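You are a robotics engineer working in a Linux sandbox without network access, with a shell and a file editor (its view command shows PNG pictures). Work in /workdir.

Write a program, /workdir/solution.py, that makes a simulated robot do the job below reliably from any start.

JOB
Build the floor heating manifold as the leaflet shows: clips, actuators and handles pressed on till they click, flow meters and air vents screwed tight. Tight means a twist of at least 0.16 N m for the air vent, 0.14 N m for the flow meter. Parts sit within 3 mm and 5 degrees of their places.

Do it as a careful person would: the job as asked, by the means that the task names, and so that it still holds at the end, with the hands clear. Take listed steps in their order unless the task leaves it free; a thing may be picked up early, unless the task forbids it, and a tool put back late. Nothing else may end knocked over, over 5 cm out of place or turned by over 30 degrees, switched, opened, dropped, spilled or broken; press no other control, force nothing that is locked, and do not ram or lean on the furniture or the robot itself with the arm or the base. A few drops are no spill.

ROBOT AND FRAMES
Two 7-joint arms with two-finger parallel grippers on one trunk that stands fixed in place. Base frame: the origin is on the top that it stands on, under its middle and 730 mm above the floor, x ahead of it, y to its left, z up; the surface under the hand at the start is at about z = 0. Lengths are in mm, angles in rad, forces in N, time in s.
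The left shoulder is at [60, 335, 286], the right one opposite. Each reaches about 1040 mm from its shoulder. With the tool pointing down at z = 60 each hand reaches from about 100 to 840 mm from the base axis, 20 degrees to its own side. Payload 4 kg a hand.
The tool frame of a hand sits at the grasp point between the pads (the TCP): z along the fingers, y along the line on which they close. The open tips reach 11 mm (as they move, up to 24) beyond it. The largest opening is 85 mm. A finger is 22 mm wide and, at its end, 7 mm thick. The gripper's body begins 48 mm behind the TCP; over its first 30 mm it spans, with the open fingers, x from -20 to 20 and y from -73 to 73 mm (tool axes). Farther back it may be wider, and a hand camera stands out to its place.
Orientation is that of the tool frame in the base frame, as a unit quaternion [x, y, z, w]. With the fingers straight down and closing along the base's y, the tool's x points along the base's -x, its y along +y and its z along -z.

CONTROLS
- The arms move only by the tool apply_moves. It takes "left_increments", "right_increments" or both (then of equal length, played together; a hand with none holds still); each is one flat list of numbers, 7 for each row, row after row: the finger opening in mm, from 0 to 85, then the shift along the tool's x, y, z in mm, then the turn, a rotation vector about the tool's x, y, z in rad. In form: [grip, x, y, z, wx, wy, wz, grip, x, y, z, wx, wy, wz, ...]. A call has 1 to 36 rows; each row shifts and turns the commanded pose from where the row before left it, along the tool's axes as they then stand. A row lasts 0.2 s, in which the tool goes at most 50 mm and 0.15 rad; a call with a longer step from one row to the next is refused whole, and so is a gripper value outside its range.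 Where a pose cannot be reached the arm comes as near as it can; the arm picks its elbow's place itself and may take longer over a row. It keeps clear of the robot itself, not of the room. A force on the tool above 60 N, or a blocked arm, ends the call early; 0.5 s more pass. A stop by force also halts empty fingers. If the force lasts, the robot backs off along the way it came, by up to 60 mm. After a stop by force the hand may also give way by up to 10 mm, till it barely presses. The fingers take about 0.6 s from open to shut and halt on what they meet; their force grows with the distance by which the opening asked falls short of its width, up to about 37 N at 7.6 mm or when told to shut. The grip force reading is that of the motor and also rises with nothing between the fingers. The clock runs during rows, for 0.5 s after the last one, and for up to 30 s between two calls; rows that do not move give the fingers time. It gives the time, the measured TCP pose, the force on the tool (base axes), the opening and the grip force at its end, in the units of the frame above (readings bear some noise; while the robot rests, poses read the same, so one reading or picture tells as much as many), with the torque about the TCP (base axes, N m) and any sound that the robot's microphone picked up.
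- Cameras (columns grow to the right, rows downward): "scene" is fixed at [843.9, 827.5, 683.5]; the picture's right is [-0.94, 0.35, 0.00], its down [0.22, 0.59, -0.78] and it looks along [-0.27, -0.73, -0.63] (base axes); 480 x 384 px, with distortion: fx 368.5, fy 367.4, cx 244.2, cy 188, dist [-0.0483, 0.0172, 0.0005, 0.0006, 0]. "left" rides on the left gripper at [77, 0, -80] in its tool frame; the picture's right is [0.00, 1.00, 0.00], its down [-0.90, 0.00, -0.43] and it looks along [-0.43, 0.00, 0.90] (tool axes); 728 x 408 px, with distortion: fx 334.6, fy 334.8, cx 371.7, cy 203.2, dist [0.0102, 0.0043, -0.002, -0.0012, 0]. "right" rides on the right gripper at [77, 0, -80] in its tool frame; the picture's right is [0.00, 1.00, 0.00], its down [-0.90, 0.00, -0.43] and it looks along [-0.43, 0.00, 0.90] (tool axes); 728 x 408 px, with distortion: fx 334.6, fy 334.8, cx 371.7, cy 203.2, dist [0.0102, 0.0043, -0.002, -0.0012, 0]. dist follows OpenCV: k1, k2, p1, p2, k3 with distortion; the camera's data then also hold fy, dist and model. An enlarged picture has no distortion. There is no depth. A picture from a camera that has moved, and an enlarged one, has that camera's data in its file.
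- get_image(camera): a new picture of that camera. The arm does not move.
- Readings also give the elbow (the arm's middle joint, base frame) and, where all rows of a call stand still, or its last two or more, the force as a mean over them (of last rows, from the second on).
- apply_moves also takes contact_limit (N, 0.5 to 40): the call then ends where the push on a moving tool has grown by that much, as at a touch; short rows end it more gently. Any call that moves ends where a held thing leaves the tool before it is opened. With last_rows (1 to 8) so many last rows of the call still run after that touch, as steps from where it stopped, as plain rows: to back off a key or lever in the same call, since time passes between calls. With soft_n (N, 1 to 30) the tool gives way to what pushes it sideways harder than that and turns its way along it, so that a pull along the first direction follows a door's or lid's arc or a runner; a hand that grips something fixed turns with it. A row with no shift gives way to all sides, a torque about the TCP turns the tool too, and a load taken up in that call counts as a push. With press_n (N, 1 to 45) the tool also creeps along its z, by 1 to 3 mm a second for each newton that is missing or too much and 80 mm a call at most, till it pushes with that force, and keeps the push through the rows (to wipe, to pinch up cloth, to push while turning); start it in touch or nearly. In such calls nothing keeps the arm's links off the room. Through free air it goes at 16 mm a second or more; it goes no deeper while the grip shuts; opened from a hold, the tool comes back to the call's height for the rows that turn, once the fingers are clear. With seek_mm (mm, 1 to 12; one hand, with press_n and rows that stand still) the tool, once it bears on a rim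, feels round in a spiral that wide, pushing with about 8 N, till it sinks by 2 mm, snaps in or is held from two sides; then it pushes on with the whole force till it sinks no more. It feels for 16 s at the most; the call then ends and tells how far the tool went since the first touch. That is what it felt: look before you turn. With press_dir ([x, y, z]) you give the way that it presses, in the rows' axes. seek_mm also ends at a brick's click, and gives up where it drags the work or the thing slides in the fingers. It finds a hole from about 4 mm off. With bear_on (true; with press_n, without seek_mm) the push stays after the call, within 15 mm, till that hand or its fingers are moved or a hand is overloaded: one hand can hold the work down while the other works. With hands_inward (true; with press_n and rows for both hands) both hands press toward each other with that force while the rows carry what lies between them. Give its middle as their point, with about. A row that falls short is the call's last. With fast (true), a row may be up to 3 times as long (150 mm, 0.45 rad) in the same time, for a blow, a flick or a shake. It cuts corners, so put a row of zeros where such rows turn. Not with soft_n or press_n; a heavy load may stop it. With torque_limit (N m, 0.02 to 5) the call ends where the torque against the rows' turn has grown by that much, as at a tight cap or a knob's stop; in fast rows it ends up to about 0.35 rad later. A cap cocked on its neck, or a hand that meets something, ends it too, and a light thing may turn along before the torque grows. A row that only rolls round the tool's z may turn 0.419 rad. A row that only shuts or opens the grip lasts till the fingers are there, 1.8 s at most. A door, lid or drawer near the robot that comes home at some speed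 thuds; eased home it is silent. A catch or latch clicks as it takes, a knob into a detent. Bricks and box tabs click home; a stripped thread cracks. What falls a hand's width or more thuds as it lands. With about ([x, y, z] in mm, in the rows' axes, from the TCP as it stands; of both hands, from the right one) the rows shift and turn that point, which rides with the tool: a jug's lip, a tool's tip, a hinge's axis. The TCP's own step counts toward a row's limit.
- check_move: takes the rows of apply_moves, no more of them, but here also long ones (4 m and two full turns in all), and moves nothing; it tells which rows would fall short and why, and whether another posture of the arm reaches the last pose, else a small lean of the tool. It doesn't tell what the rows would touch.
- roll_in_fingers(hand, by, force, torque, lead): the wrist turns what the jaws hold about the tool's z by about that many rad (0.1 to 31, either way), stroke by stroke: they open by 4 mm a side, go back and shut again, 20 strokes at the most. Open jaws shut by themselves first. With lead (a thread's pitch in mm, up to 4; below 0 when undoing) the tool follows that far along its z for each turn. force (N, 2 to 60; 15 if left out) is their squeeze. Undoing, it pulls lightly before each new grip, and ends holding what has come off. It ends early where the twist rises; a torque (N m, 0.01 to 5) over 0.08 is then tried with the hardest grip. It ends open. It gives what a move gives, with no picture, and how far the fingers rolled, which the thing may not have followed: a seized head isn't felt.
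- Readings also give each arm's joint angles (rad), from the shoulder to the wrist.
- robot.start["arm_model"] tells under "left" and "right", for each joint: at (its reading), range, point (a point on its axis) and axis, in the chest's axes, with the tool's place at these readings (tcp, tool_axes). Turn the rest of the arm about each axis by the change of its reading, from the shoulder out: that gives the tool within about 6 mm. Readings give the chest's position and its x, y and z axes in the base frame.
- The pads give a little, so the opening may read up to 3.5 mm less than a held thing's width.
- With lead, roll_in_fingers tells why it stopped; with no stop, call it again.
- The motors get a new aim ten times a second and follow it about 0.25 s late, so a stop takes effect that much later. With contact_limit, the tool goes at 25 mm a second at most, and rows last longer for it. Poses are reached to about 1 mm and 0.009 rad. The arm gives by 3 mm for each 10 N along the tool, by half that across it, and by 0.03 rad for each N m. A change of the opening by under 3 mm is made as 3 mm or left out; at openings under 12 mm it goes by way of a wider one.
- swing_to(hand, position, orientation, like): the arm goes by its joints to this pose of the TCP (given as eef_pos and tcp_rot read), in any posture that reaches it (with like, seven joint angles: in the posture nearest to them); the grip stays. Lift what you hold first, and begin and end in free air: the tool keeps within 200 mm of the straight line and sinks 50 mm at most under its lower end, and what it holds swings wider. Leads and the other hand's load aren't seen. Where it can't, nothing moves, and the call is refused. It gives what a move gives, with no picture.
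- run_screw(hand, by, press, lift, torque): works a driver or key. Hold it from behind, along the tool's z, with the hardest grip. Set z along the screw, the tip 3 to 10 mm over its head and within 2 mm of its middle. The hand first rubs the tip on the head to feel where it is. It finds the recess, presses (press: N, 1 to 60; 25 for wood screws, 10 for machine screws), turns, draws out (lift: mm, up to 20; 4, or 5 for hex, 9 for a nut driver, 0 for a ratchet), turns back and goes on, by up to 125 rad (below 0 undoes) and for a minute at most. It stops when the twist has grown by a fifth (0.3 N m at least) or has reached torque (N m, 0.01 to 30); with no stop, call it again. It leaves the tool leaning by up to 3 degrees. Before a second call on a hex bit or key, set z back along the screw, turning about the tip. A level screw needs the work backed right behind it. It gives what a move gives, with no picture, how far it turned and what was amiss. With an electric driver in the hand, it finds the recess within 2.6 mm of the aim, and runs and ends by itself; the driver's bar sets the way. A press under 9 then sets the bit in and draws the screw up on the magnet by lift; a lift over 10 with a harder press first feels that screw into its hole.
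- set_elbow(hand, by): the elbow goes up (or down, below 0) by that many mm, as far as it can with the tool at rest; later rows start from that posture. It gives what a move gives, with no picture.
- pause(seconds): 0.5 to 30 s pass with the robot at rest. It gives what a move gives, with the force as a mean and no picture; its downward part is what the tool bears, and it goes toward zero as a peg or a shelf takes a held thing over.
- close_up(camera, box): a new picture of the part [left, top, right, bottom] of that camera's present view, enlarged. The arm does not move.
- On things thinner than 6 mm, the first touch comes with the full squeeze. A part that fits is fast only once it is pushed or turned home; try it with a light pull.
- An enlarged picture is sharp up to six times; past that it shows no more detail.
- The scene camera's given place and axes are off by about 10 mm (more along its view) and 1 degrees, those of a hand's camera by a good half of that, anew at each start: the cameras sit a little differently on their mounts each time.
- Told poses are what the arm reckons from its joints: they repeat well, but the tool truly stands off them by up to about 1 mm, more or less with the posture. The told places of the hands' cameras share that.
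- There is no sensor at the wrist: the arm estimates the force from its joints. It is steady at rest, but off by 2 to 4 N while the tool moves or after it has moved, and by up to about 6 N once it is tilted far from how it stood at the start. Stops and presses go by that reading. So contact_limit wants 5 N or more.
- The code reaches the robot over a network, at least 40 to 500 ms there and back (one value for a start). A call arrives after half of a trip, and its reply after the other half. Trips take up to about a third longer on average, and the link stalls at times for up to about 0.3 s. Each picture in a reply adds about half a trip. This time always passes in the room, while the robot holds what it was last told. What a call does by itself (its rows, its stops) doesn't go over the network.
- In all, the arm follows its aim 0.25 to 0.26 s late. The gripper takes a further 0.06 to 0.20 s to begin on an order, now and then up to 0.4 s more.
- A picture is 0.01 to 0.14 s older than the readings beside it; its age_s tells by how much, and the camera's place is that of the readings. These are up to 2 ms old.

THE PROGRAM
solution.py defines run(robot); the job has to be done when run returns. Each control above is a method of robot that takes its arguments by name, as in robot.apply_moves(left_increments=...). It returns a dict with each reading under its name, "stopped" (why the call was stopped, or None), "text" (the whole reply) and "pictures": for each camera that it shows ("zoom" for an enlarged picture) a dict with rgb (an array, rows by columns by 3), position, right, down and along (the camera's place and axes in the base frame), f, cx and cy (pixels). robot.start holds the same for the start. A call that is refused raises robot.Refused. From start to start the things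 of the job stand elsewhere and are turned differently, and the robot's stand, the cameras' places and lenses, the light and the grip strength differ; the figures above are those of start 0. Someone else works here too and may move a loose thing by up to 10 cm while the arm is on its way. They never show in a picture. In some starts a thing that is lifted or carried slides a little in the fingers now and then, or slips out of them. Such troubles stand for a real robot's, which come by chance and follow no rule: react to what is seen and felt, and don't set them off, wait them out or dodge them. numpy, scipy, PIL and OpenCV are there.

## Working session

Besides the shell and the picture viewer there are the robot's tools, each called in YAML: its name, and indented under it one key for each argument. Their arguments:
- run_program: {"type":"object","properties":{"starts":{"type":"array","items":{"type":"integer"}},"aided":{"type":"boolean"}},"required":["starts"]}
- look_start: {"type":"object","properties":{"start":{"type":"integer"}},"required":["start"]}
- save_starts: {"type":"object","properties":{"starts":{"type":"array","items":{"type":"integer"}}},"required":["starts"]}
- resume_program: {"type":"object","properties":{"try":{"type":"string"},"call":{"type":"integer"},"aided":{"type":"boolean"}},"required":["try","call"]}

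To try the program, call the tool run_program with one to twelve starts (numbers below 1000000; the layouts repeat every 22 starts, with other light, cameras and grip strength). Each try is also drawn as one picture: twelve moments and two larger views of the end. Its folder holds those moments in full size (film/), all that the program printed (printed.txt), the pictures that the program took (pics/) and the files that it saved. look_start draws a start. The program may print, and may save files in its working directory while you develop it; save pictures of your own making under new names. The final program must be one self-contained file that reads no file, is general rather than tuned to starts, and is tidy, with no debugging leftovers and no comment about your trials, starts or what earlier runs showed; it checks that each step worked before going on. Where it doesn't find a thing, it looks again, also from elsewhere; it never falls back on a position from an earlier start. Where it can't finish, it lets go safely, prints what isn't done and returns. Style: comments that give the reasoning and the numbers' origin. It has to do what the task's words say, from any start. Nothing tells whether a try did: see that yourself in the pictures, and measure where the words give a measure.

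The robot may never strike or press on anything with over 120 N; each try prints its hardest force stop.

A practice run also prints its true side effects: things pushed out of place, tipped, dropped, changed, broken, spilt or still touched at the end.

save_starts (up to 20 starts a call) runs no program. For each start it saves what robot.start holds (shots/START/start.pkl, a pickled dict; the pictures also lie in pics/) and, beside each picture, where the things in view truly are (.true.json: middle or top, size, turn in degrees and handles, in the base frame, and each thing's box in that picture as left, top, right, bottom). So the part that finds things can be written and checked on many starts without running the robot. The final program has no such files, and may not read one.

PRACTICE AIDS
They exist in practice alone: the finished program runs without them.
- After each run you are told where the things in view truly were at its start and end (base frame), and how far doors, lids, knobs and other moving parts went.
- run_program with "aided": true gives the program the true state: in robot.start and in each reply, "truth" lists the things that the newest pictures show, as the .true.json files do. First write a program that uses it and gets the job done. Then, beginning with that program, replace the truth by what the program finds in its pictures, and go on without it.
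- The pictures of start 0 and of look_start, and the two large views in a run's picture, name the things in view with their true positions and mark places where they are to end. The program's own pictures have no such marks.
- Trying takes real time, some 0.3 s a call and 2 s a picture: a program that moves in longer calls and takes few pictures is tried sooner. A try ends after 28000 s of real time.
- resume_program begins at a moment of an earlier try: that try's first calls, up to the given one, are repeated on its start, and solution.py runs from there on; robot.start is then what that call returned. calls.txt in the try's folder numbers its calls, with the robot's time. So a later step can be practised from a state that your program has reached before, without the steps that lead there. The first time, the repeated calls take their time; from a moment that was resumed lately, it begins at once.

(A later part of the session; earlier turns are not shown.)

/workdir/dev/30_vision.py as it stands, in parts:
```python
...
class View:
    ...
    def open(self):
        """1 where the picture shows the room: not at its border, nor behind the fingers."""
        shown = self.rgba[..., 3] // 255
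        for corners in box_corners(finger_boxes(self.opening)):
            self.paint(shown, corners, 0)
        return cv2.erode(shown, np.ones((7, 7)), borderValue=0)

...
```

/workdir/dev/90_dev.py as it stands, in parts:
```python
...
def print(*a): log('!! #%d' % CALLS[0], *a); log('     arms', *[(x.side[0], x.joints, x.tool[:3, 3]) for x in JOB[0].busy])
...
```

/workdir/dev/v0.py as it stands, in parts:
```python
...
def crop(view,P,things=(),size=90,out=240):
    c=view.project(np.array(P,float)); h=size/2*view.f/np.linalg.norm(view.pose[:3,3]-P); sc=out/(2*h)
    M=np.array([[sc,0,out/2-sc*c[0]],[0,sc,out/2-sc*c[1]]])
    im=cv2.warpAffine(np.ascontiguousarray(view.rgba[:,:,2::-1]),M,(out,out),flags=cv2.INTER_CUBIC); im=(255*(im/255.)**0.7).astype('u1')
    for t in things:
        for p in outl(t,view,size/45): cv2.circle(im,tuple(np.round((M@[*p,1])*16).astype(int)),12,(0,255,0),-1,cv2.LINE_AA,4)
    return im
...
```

View /workdir/runs/038_start63/film.png

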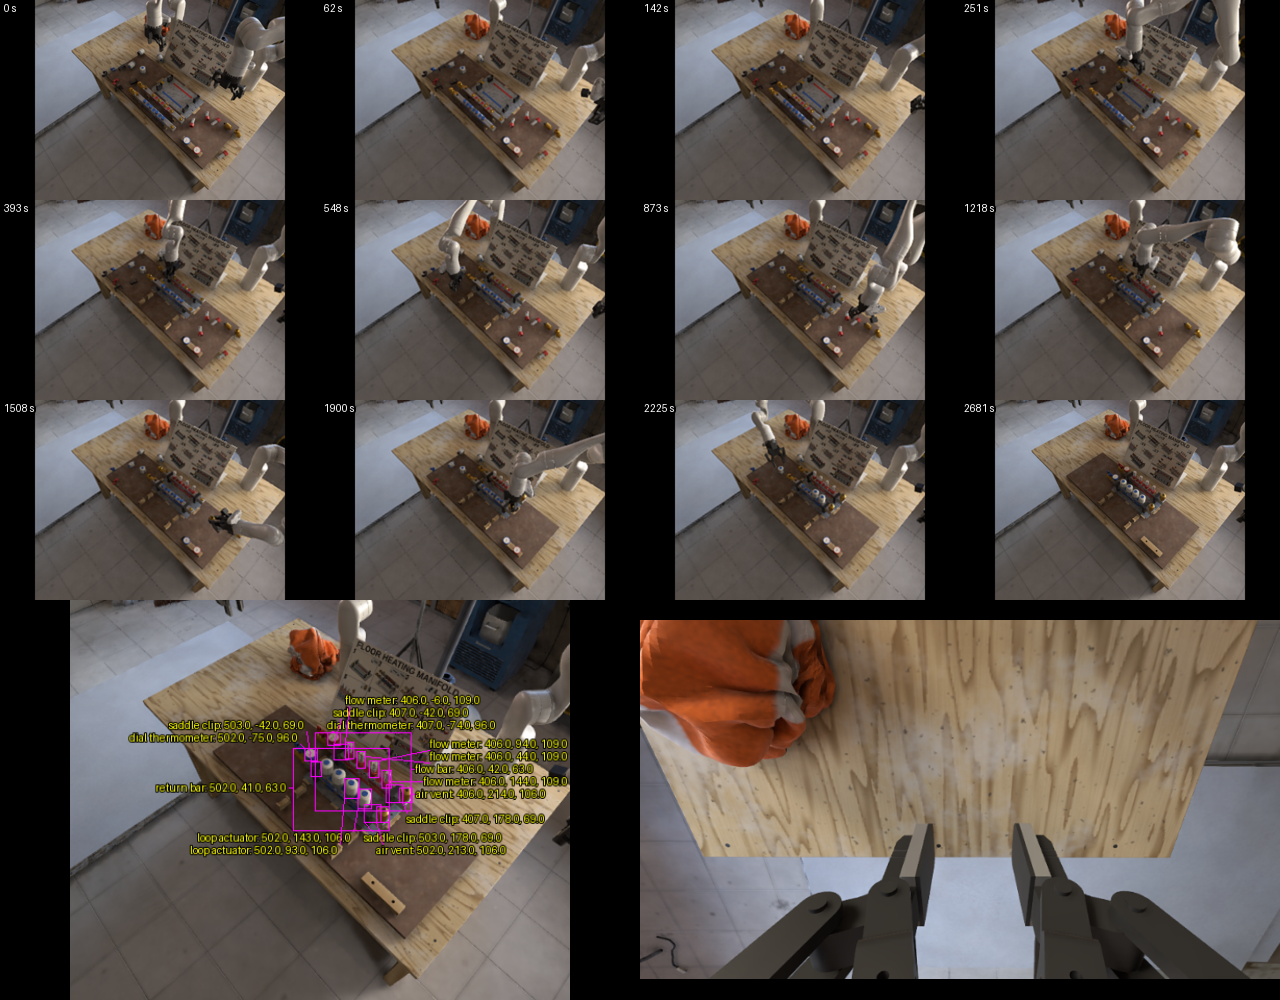

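```bash
cd /workdir && ls runs/038_start63/pics | tail -8; grep -n "roll_in" runs/038_start63/calls.txt | head -20; grep -n "def screw" -A48 solution.py | head -90; grep -n "TIGHT\|torque" solution.py | head -20
```

```text
967_zoom.json
967_zoom.png
971_zoom.json
971_zoom.png
972_zoom.json
972_zoom.png
982_zoom.json
982_zoom.png
311:311 825.6 s roll_in_fingers
312:312 859.8 s roll_in_fingers
346:346 1006.1 s roll_in_fingers
347:347 1027.4 s roll_in_fingers
400:400 1218.3 s roll_in_fingers
401:401 1252.3 s roll_in_fingers
453:453 1427.5 s roll_in_fingers
454:454 1461.6 s roll_in_fingers
487:487 1598.4 s roll_in_fingers
488:488 1633.7 s roll_in_fingers
583:583 1899.5 s roll_in_fingers
584:584 1922.6 s roll_in_fingers
2199:    def screw(self, arm, T, torque):
2200-        """Turns a part till the twist rises to torque.  Its thread has three turns of 1.5 mm: 18.8 rad."""
2201-        self.seek(arm, T, 6)
2202-        if arm.tool[2, 3] < T[2, 3] + 2.5:  # the thread should bear it 4.5 mm up
2203-            raise Stuck(f'the {arm.load.kind.name} has sunk beside its thread')
2204-        total = 0
2205-        for _ in range(4):
2206-            angle, tight = arm.roll(31, torque=torque, lead=1.5)
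2207-            total += angle
2208-            if tight and total > 16:
2209-                return
2210-            if total > 30:
2211-                break
2212-        for _ in range(2):  # it has jammed or never caught, so it comes off again
2213-            arm.roll(-12, lead=-1.5)
2214-        raise Stuck(f'the {arm.load.kind.name} does not go tight')
2215-
2216-    def press_again(self, seat):
2217-        """Presses on a fitted clip with the shut fingers."""
2218-        arm, (_, T) = min(((arm, self.tool_at_seat(arm, arm.aim, seat)) for arm in self.arms), key=lambda o: o[1][0] - (o[0] in self.busy))
2219-        T = raised(T, tip_of(0))
2220-        self.use(arm).fingers(0)
2221-        height = self.hover(arm, self.relief(), T, 20)
2222-        arm.slide(raised(T, -2), 2.5, contact_limit=5)
2223-        arm.stay(5, press_n=42)
2224-        arm.slide(raised(arm.aim, height + 12), 6)
2225-
2226-    def persist(self, what, step):
2227-        """Does a step, with new attempts after mishaps."""
2228-        for attempt in range(ATTEMPTS):
2229-            try:
2230-                if attempt:
2231-                    self.recover()
2232-                step()
2233-                print(f'{what}: done')
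2234-                return
2235-            except (Stuck, self.robot.Refused) as why:
2236-                print(f'{what}: {why}')
2237-        raise Hopeless(f'{what}: gave up')
2238-
2239-    def work(self):
2240-        if not self.bench:
2241-            self.persist('survey', self.survey)
2242-        if len(self.bars_to_do) == 2:
2243-            self.persist('clearing', self.clear_site)
2244-        for colour in list(self.bars_to_do):
2245-            self.persist(BARS[colour].name, lambda: self.lay_bar(colour))
2246-            self.bars_to_do.remove(colour)
2247-        self.bench.reserved = (-280, 220), (LANE, 130)
1092:        position, quaternion, self.joints, self.force, self.torque, self.opening = (
1094:            for name in ('eef_pos', 'tcp_rot', 'joint angles', 'contact_force', 'ft_torque', 'opening'))
1387:        """Turns what the fingers hold, stroke by stroke; gives how far, and whether that ended at the torque asked for."""
1390:        return float(reply['fingers rolled']), 'torque' in str(reply['stopped'])
1708:TIGHT = {METER: 0.14 + 0.11, VENT: 0.16 + 0.11}
2148:        if kind in TIGHT:
2149:            self.screw(arm, T, TIGHT[kind])
2199:    def screw(self, arm, T, torque):
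2200:        """Turns a part till the twist rises to torque.  Its thread has three turns of 1.5 mm: 18.8 rad."""
2206:            angle, tight = arm.roll(31, torque=torque, lead=1.5)
```

```bash
cd /workdir && cat > dev/endcheck.py <<'EOF'
import glob, json, sys, numpy as np
from PIL import Image, ImageDraw
starts=[94,63,44,45,48,51,52,53,54,55]
for s in starts:
    fs=sorted(glob.glob(f'runs/038_start{s}/pics/*.png'))
    print(s,[f.split('/')[-1] for f in fs[-5:]], Image.open(sorted(glob.glob(f'runs/038_start{s}/film/*.png'))[-1]).size)
EOF
python3 dev/endcheck.py; f=$(ls runs/038_start63/pics/*.json | tail -1); cat $f
```

```text
94 ['885_right.png', '888_zoom.png', '892_zoom.png', '893_zoom.png', '900_zoom.png'] (640, 400)
63 ['964_left.png', '967_zoom.png', '971_zoom.png', '972_zoom.png', '982_zoom.png'] (640, 400)
44 ['850_left.png', '853_zoom.png', '857_zoom.png', '858_zoom.png', '865_zoom.png'] (640, 400)
45 ['840_left.png', '843_zoom.png', '848_zoom.png', '849_zoom.png', '856_zoom.png'] (640, 400)
48 ['865_left.png', '869_zoom.png', '874_zoom.png', '875_zoom.png', '882_zoom.png'] (640, 400)
51 ['825_left.png', '828_zoom.png', '833_zoom.png', '834_zoom.png', '842_zoom.png'] (640, 400)
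52 ['847_left.png', '850_zoom.png', '855_zoom.png', '856_zoom.png', '863_zoom.png'] (640, 400)
53 ['811_left.png', '815_zoom.png', '819_zoom.png', '820_zoom.png', '827_zoom.png'] (640, 400)
54 ['755_left.png', '758_zoom.png', '763_zoom.png', '764_zoom.png', '771_zoom.png'] (640, 400)
55 ['854_left.png', '857_zoom.png', '862_zoom.png', '863_zoom.png', '870_zoom.png'] (640, 400)
{"position": [500.8, -150.8, 243.0], "right": [-0.9999, -0.0055, -0.0169], "down": [-0.0121, 0.9047, 0.4259], "along": [0.013, 0.426, -0.9046], "f": 503.5, "cx": 353.0, "cy": 213.0, "age_s": 0.031}
```

```bash
cd /workdir && cat > dev/endcheck.py <<'EOF'
import glob, numpy as np
from PIL import Image, ImageDraw
starts=[94,63,44,45,48,51,52,53,54,55]
W,H=400,300
a=Image.new('RGB',(W*4,H*3)); b=Image.new('RGB',(W*4,H*3))
for i,s in enumerate(starts):
    z=Image.open(sorted(glob.glob(f'runs/038_start{s}/pics/*.png'))[-1]).convert('RGB'); z.thumbnail((W,H))
    a.paste(z,(i%4*W,i//4*H)); ImageDraw.Draw(a).text((i%4*W+4,i//4*H+4),str(s),fill='yellow')
    e=Image.open(sorted(glob.glob(f'runs/038_start{s}/film/*.png'))[-1]).convert('RGB').crop((220,90,420,240)).resize((W,H),Image.LANCZOS)
    b.paste(e,(i%4*W,i//4*H)); ImageDraw.Draw(b).text((i%4*W+4,i//4*H+4),str(s),fill='yellow')
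a.save('v/end038_a.png'); b.save('v/end038_b.png')
EOF
python3 dev/endcheck.py
```

```text
(no output)
```

View /workdir/v/end038_a.png

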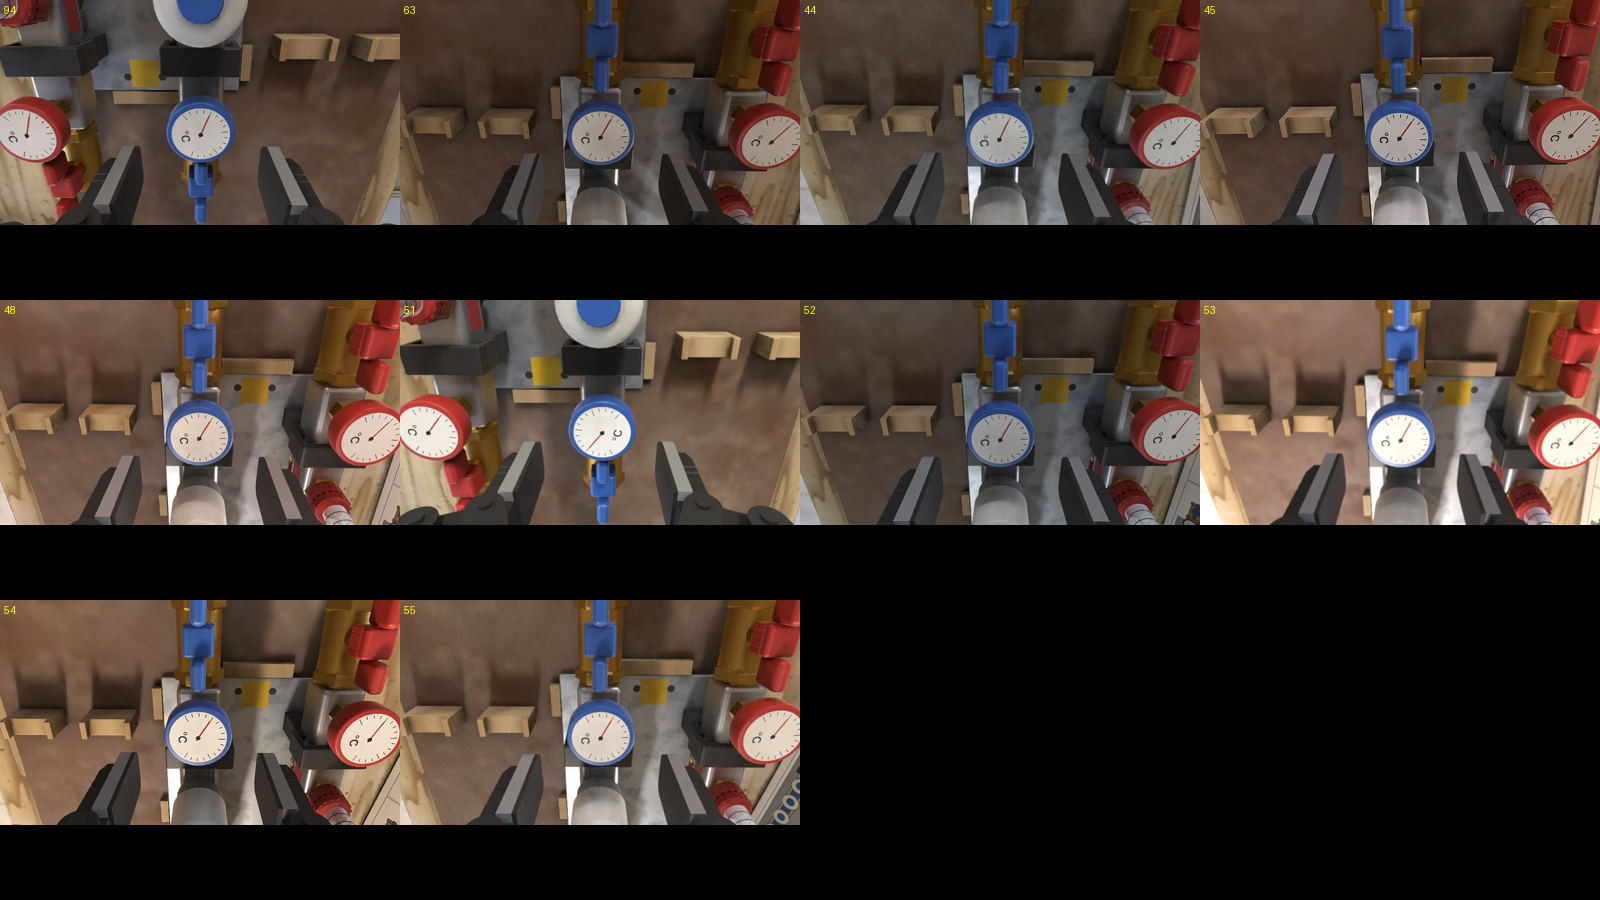

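View /workdir/v/end038_b.png

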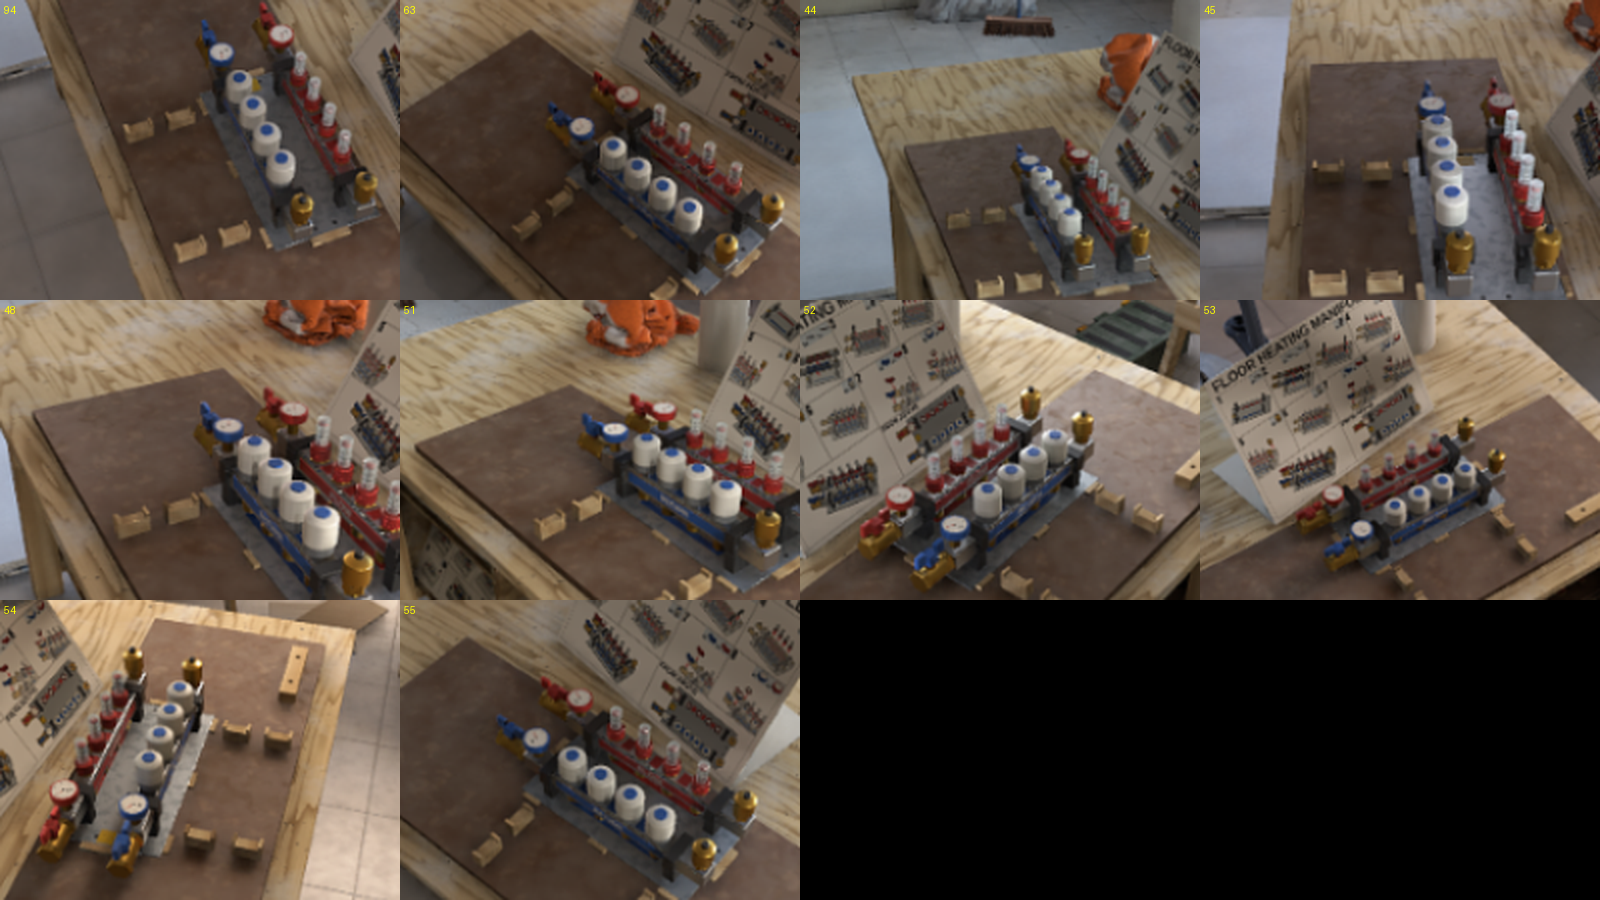

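```bash
cd /workdir && sed -n 2134,2198p solution.py; cmp solution.py runs/038_start63/solution.py && echo "solution.py = the one that ran"; cat runs/038_start*/printed.txt | grep -v ": done" | sort | uniq -c; ls v | grep -i leaf; ls runs | head -8
```

```text
    def mount(self, arm, seat):
        """Puts the part in a hand on its seat and makes it fast."""
        bench, kind, load, home = self.bench, seat.kind, arm.load, self.home(seat)
        load.T = load.T @ arm.grasp.tool @ inv(top_grasps(kind)[0].tool)  # the same pose, but for the part's symmetry
        arm.grasp = top_grasps(kind)[0]
        T, relief = self.tool_at_seat(arm, arm.aim, seat)[1], self.relief()
        spin = inv(home) @ T @ inv(arm.grasp.tool)
        height = self.hover(arm, relief, T, 30)
        self.check_load(arm, hangs=True)
        T = self.seat_in(arm.look(home[:3, 3], 150), seat, Thing(kind, arm.tool @ load.T)) @ spin @ inv(load.T)
        if not arm.slide(raised(T, 22), 5, contact_limit=8):  # no stud or pocket stands over 17 mm high
            raise Stuck(f'something is in the way of the {kind.name}')
        arm.clicked = False
        arm.slide(raised(T, -2), 1.6, contact_limit=5)
        if kind in TIGHT:
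            self.screw(arm, T, TIGHT[kind])
        elif kind in THERMOMETERS.values():
            arm.stay(2, press_n=5)  # it is a loose fit
            self.seek(arm, T, 5)
        else:
            self.press(arm, T)
        self.let_go(arm, height + 5)
        self.confirm(arm, seat)
        bench.fitted.append(Thing(kind, home))
        bench.tried.clear()

    def confirm(self, arm, seat):
        """Looks whether a part has stayed on its seat; in doubt, from three more sides."""
        home = self.home(seat)
        view = arm.look(home[:3, 3], 150)
        home = self.seat_in(view, seat, Thing(seat.kind, home))
        part = Thing(seat.kind, home)
        refine(part, [view], self.bench.fixed, doubt=np.array([0.5, 0.5, 3, 0.03, 0.03, 0.1]))
        if part.quality < FAIR or not is_same(seat.kind, part.T, home, 2.5, 0.07):
            part = self.on_seat(seat, self.views_of(home[:3, 3]))
            if part.quality < GOOD or not is_same(seat.kind, part.T, home, 3, 0.09):
                self.bench.loose += [part] * part.checked
                raise Stuck(f'the {seat.kind.name} does not sit on its seat')

    def seek(self, arm, T, gap):
        """If a part stops more than gap mm above its place: presses lightly, and then feels round for the seat."""
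        def is_high(more=0):
            return arm.tool[2, 3] > T[2, 3] + gap + more

        if is_high():
            arm.stay(2, press_n=6)
            if is_high():
                arm.stay(3, press_n=9, seek_mm=3)  # a wider circle would lever the bar out of its clips
            missed = is_high(0.9) or np.linalg.norm((arm.tool - T)[:2, 3]) > 3.5  # or it has sunk beside the seat
            arm.stay(2, press_n=2)
            if missed:
                raise Stuck(f'the {arm.load.kind.name} does not find its seat')

    def press(self, arm, T):
        """Presses a part on, harder and harder, till it clicks."""
        self.seek(arm, T, 3.5)
        for force in (25, 36, 45):
            if not arm.clicked:
                arm.stay(5, press_n=force)
        if not arm.clicked:  # the force reads up to 4 N high; 3 mm more of the arm's give make 10 N
            arm.play([(0, 0, 1, 0, 0, 0)] * 3 + [np.zeros(6)] * 2)
        arm.stay(5, press_n=2)
        if not arm.clicked:
            raise Stuck(f'the {arm.load.kind.name} does not click')

solution.py = the one that ran
     10 The manifold is built.
      1 actuator at 25 mm on the return bar: something is in the way of the actuator
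      1 actuator at 25 mm on the return bar: the actuator slipped out of the fingers
      1 air vent at 145 mm on the flow bar: the hand met something on its way down to the air vent
      2 air vent at 145 mm on the return bar: the air vent slipped out of the fingers
      1 flow bar: the flow bar slipped out of the fingers
      1 flow meter at 25 mm on the flow bar: the flow meter slipped out of the fingers
      1 red thermometer at -143 mm on the flow bar: the red thermometer does not find its seat
002_start1
003_start0
004_start0
005_start0
006_start0
007_start0
008_start0
009_start0
```

```bash
cd /workdir && ls runs/002_start1/pics runs/003_start0/pics runs/004_start0/pics runs/005_start0/pics 2>/dev/null | grep -v json | tr '\n' ' '; echo; ls runs/003_start0 runs/004_start0; python3 - <<'EOF'
import glob
from PIL import Image, ImageDraw
fs=[f for r in ('002_start1','003_start0','004_start0') for f in sorted(glob.glob(f'/workdir/runs/{r}/pics/*zoom.png'))][:30]
W,H=300,200
a=Image.new('RGB',(W*5,H*((len(fs)+4)//5 or 1)))
for i,f in enumerate(fs):
    z=Image.open(f).convert('RGB'); z.thumbnail((W,H)); a.paste(z,(i%5*W,i//5*H)); ImageDraw.Draw(a).text((i%5*W+3,i//5*H+3),f.split('/')[3][:3]+' '+f.split('/')[-1],fill='magenta')
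a.save('/workdir/v/leaf_index.png')
EOF
```

```text
runs/002_start1/pics: 000_left.png 000_right.png 000_scene.png  runs/003_start0/pics: 000_left.png 000_right.png 000_scene.png 001_zoom.png 002_zoom.png  runs/004_start0/pics: 000_left.png 000_right.png 000_scene.png 008_left.png 009_zoom.png 010_zoom.png 011_zoom.png 012_zoom.png 013_zoom.png 014_zoom.png 015_zoom.png 016_zoom.png 017_zoom.png  runs/005_start0/pics: 000_left.png 000_right.png 000_scene.png 007_left.png 008_zoom.png 009_zoom.png 010_zoom.png 011_zoom.png 012_zoom.png 013_zoom.png 014_zoom.png 015_zoom.png 016_zoom.png 
runs/003_start0:
calls.txt
film
film.png
pics
printed.txt
solution.py

runs/004_start0:
calls.txt
film
film.png
pics
printed.txt
solution.py
```

View /workdir/v/leaf_index.png

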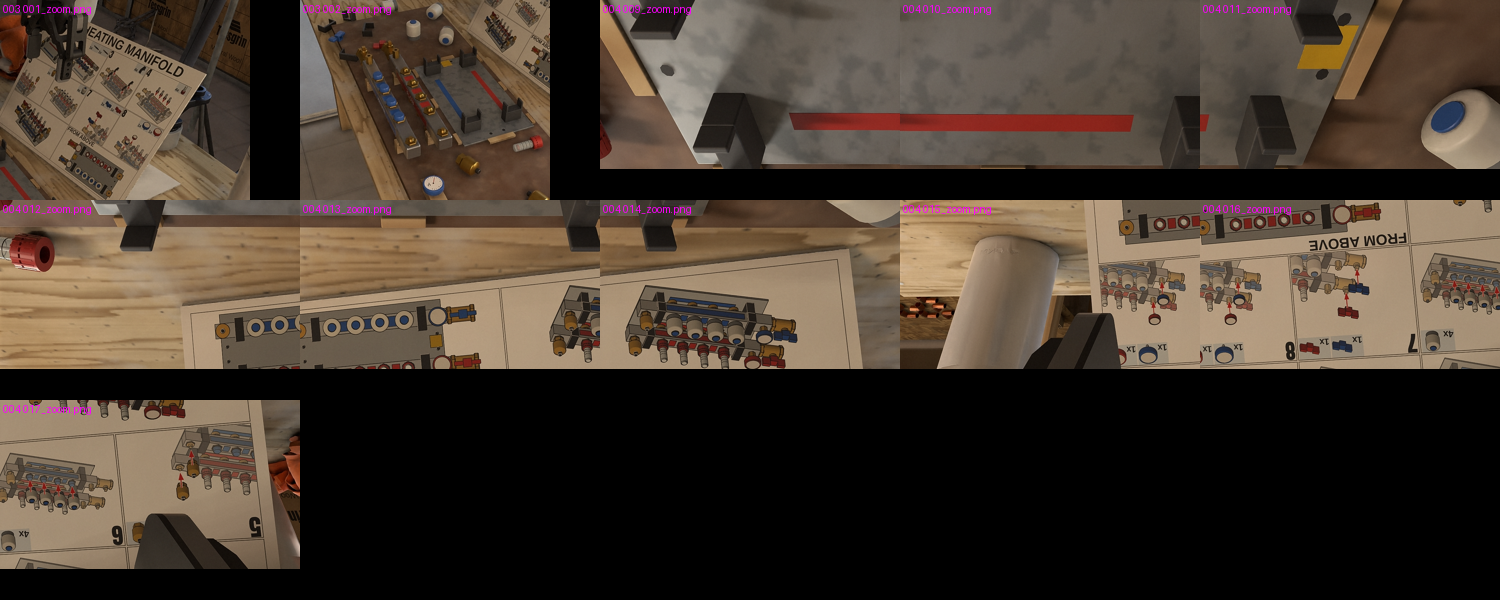

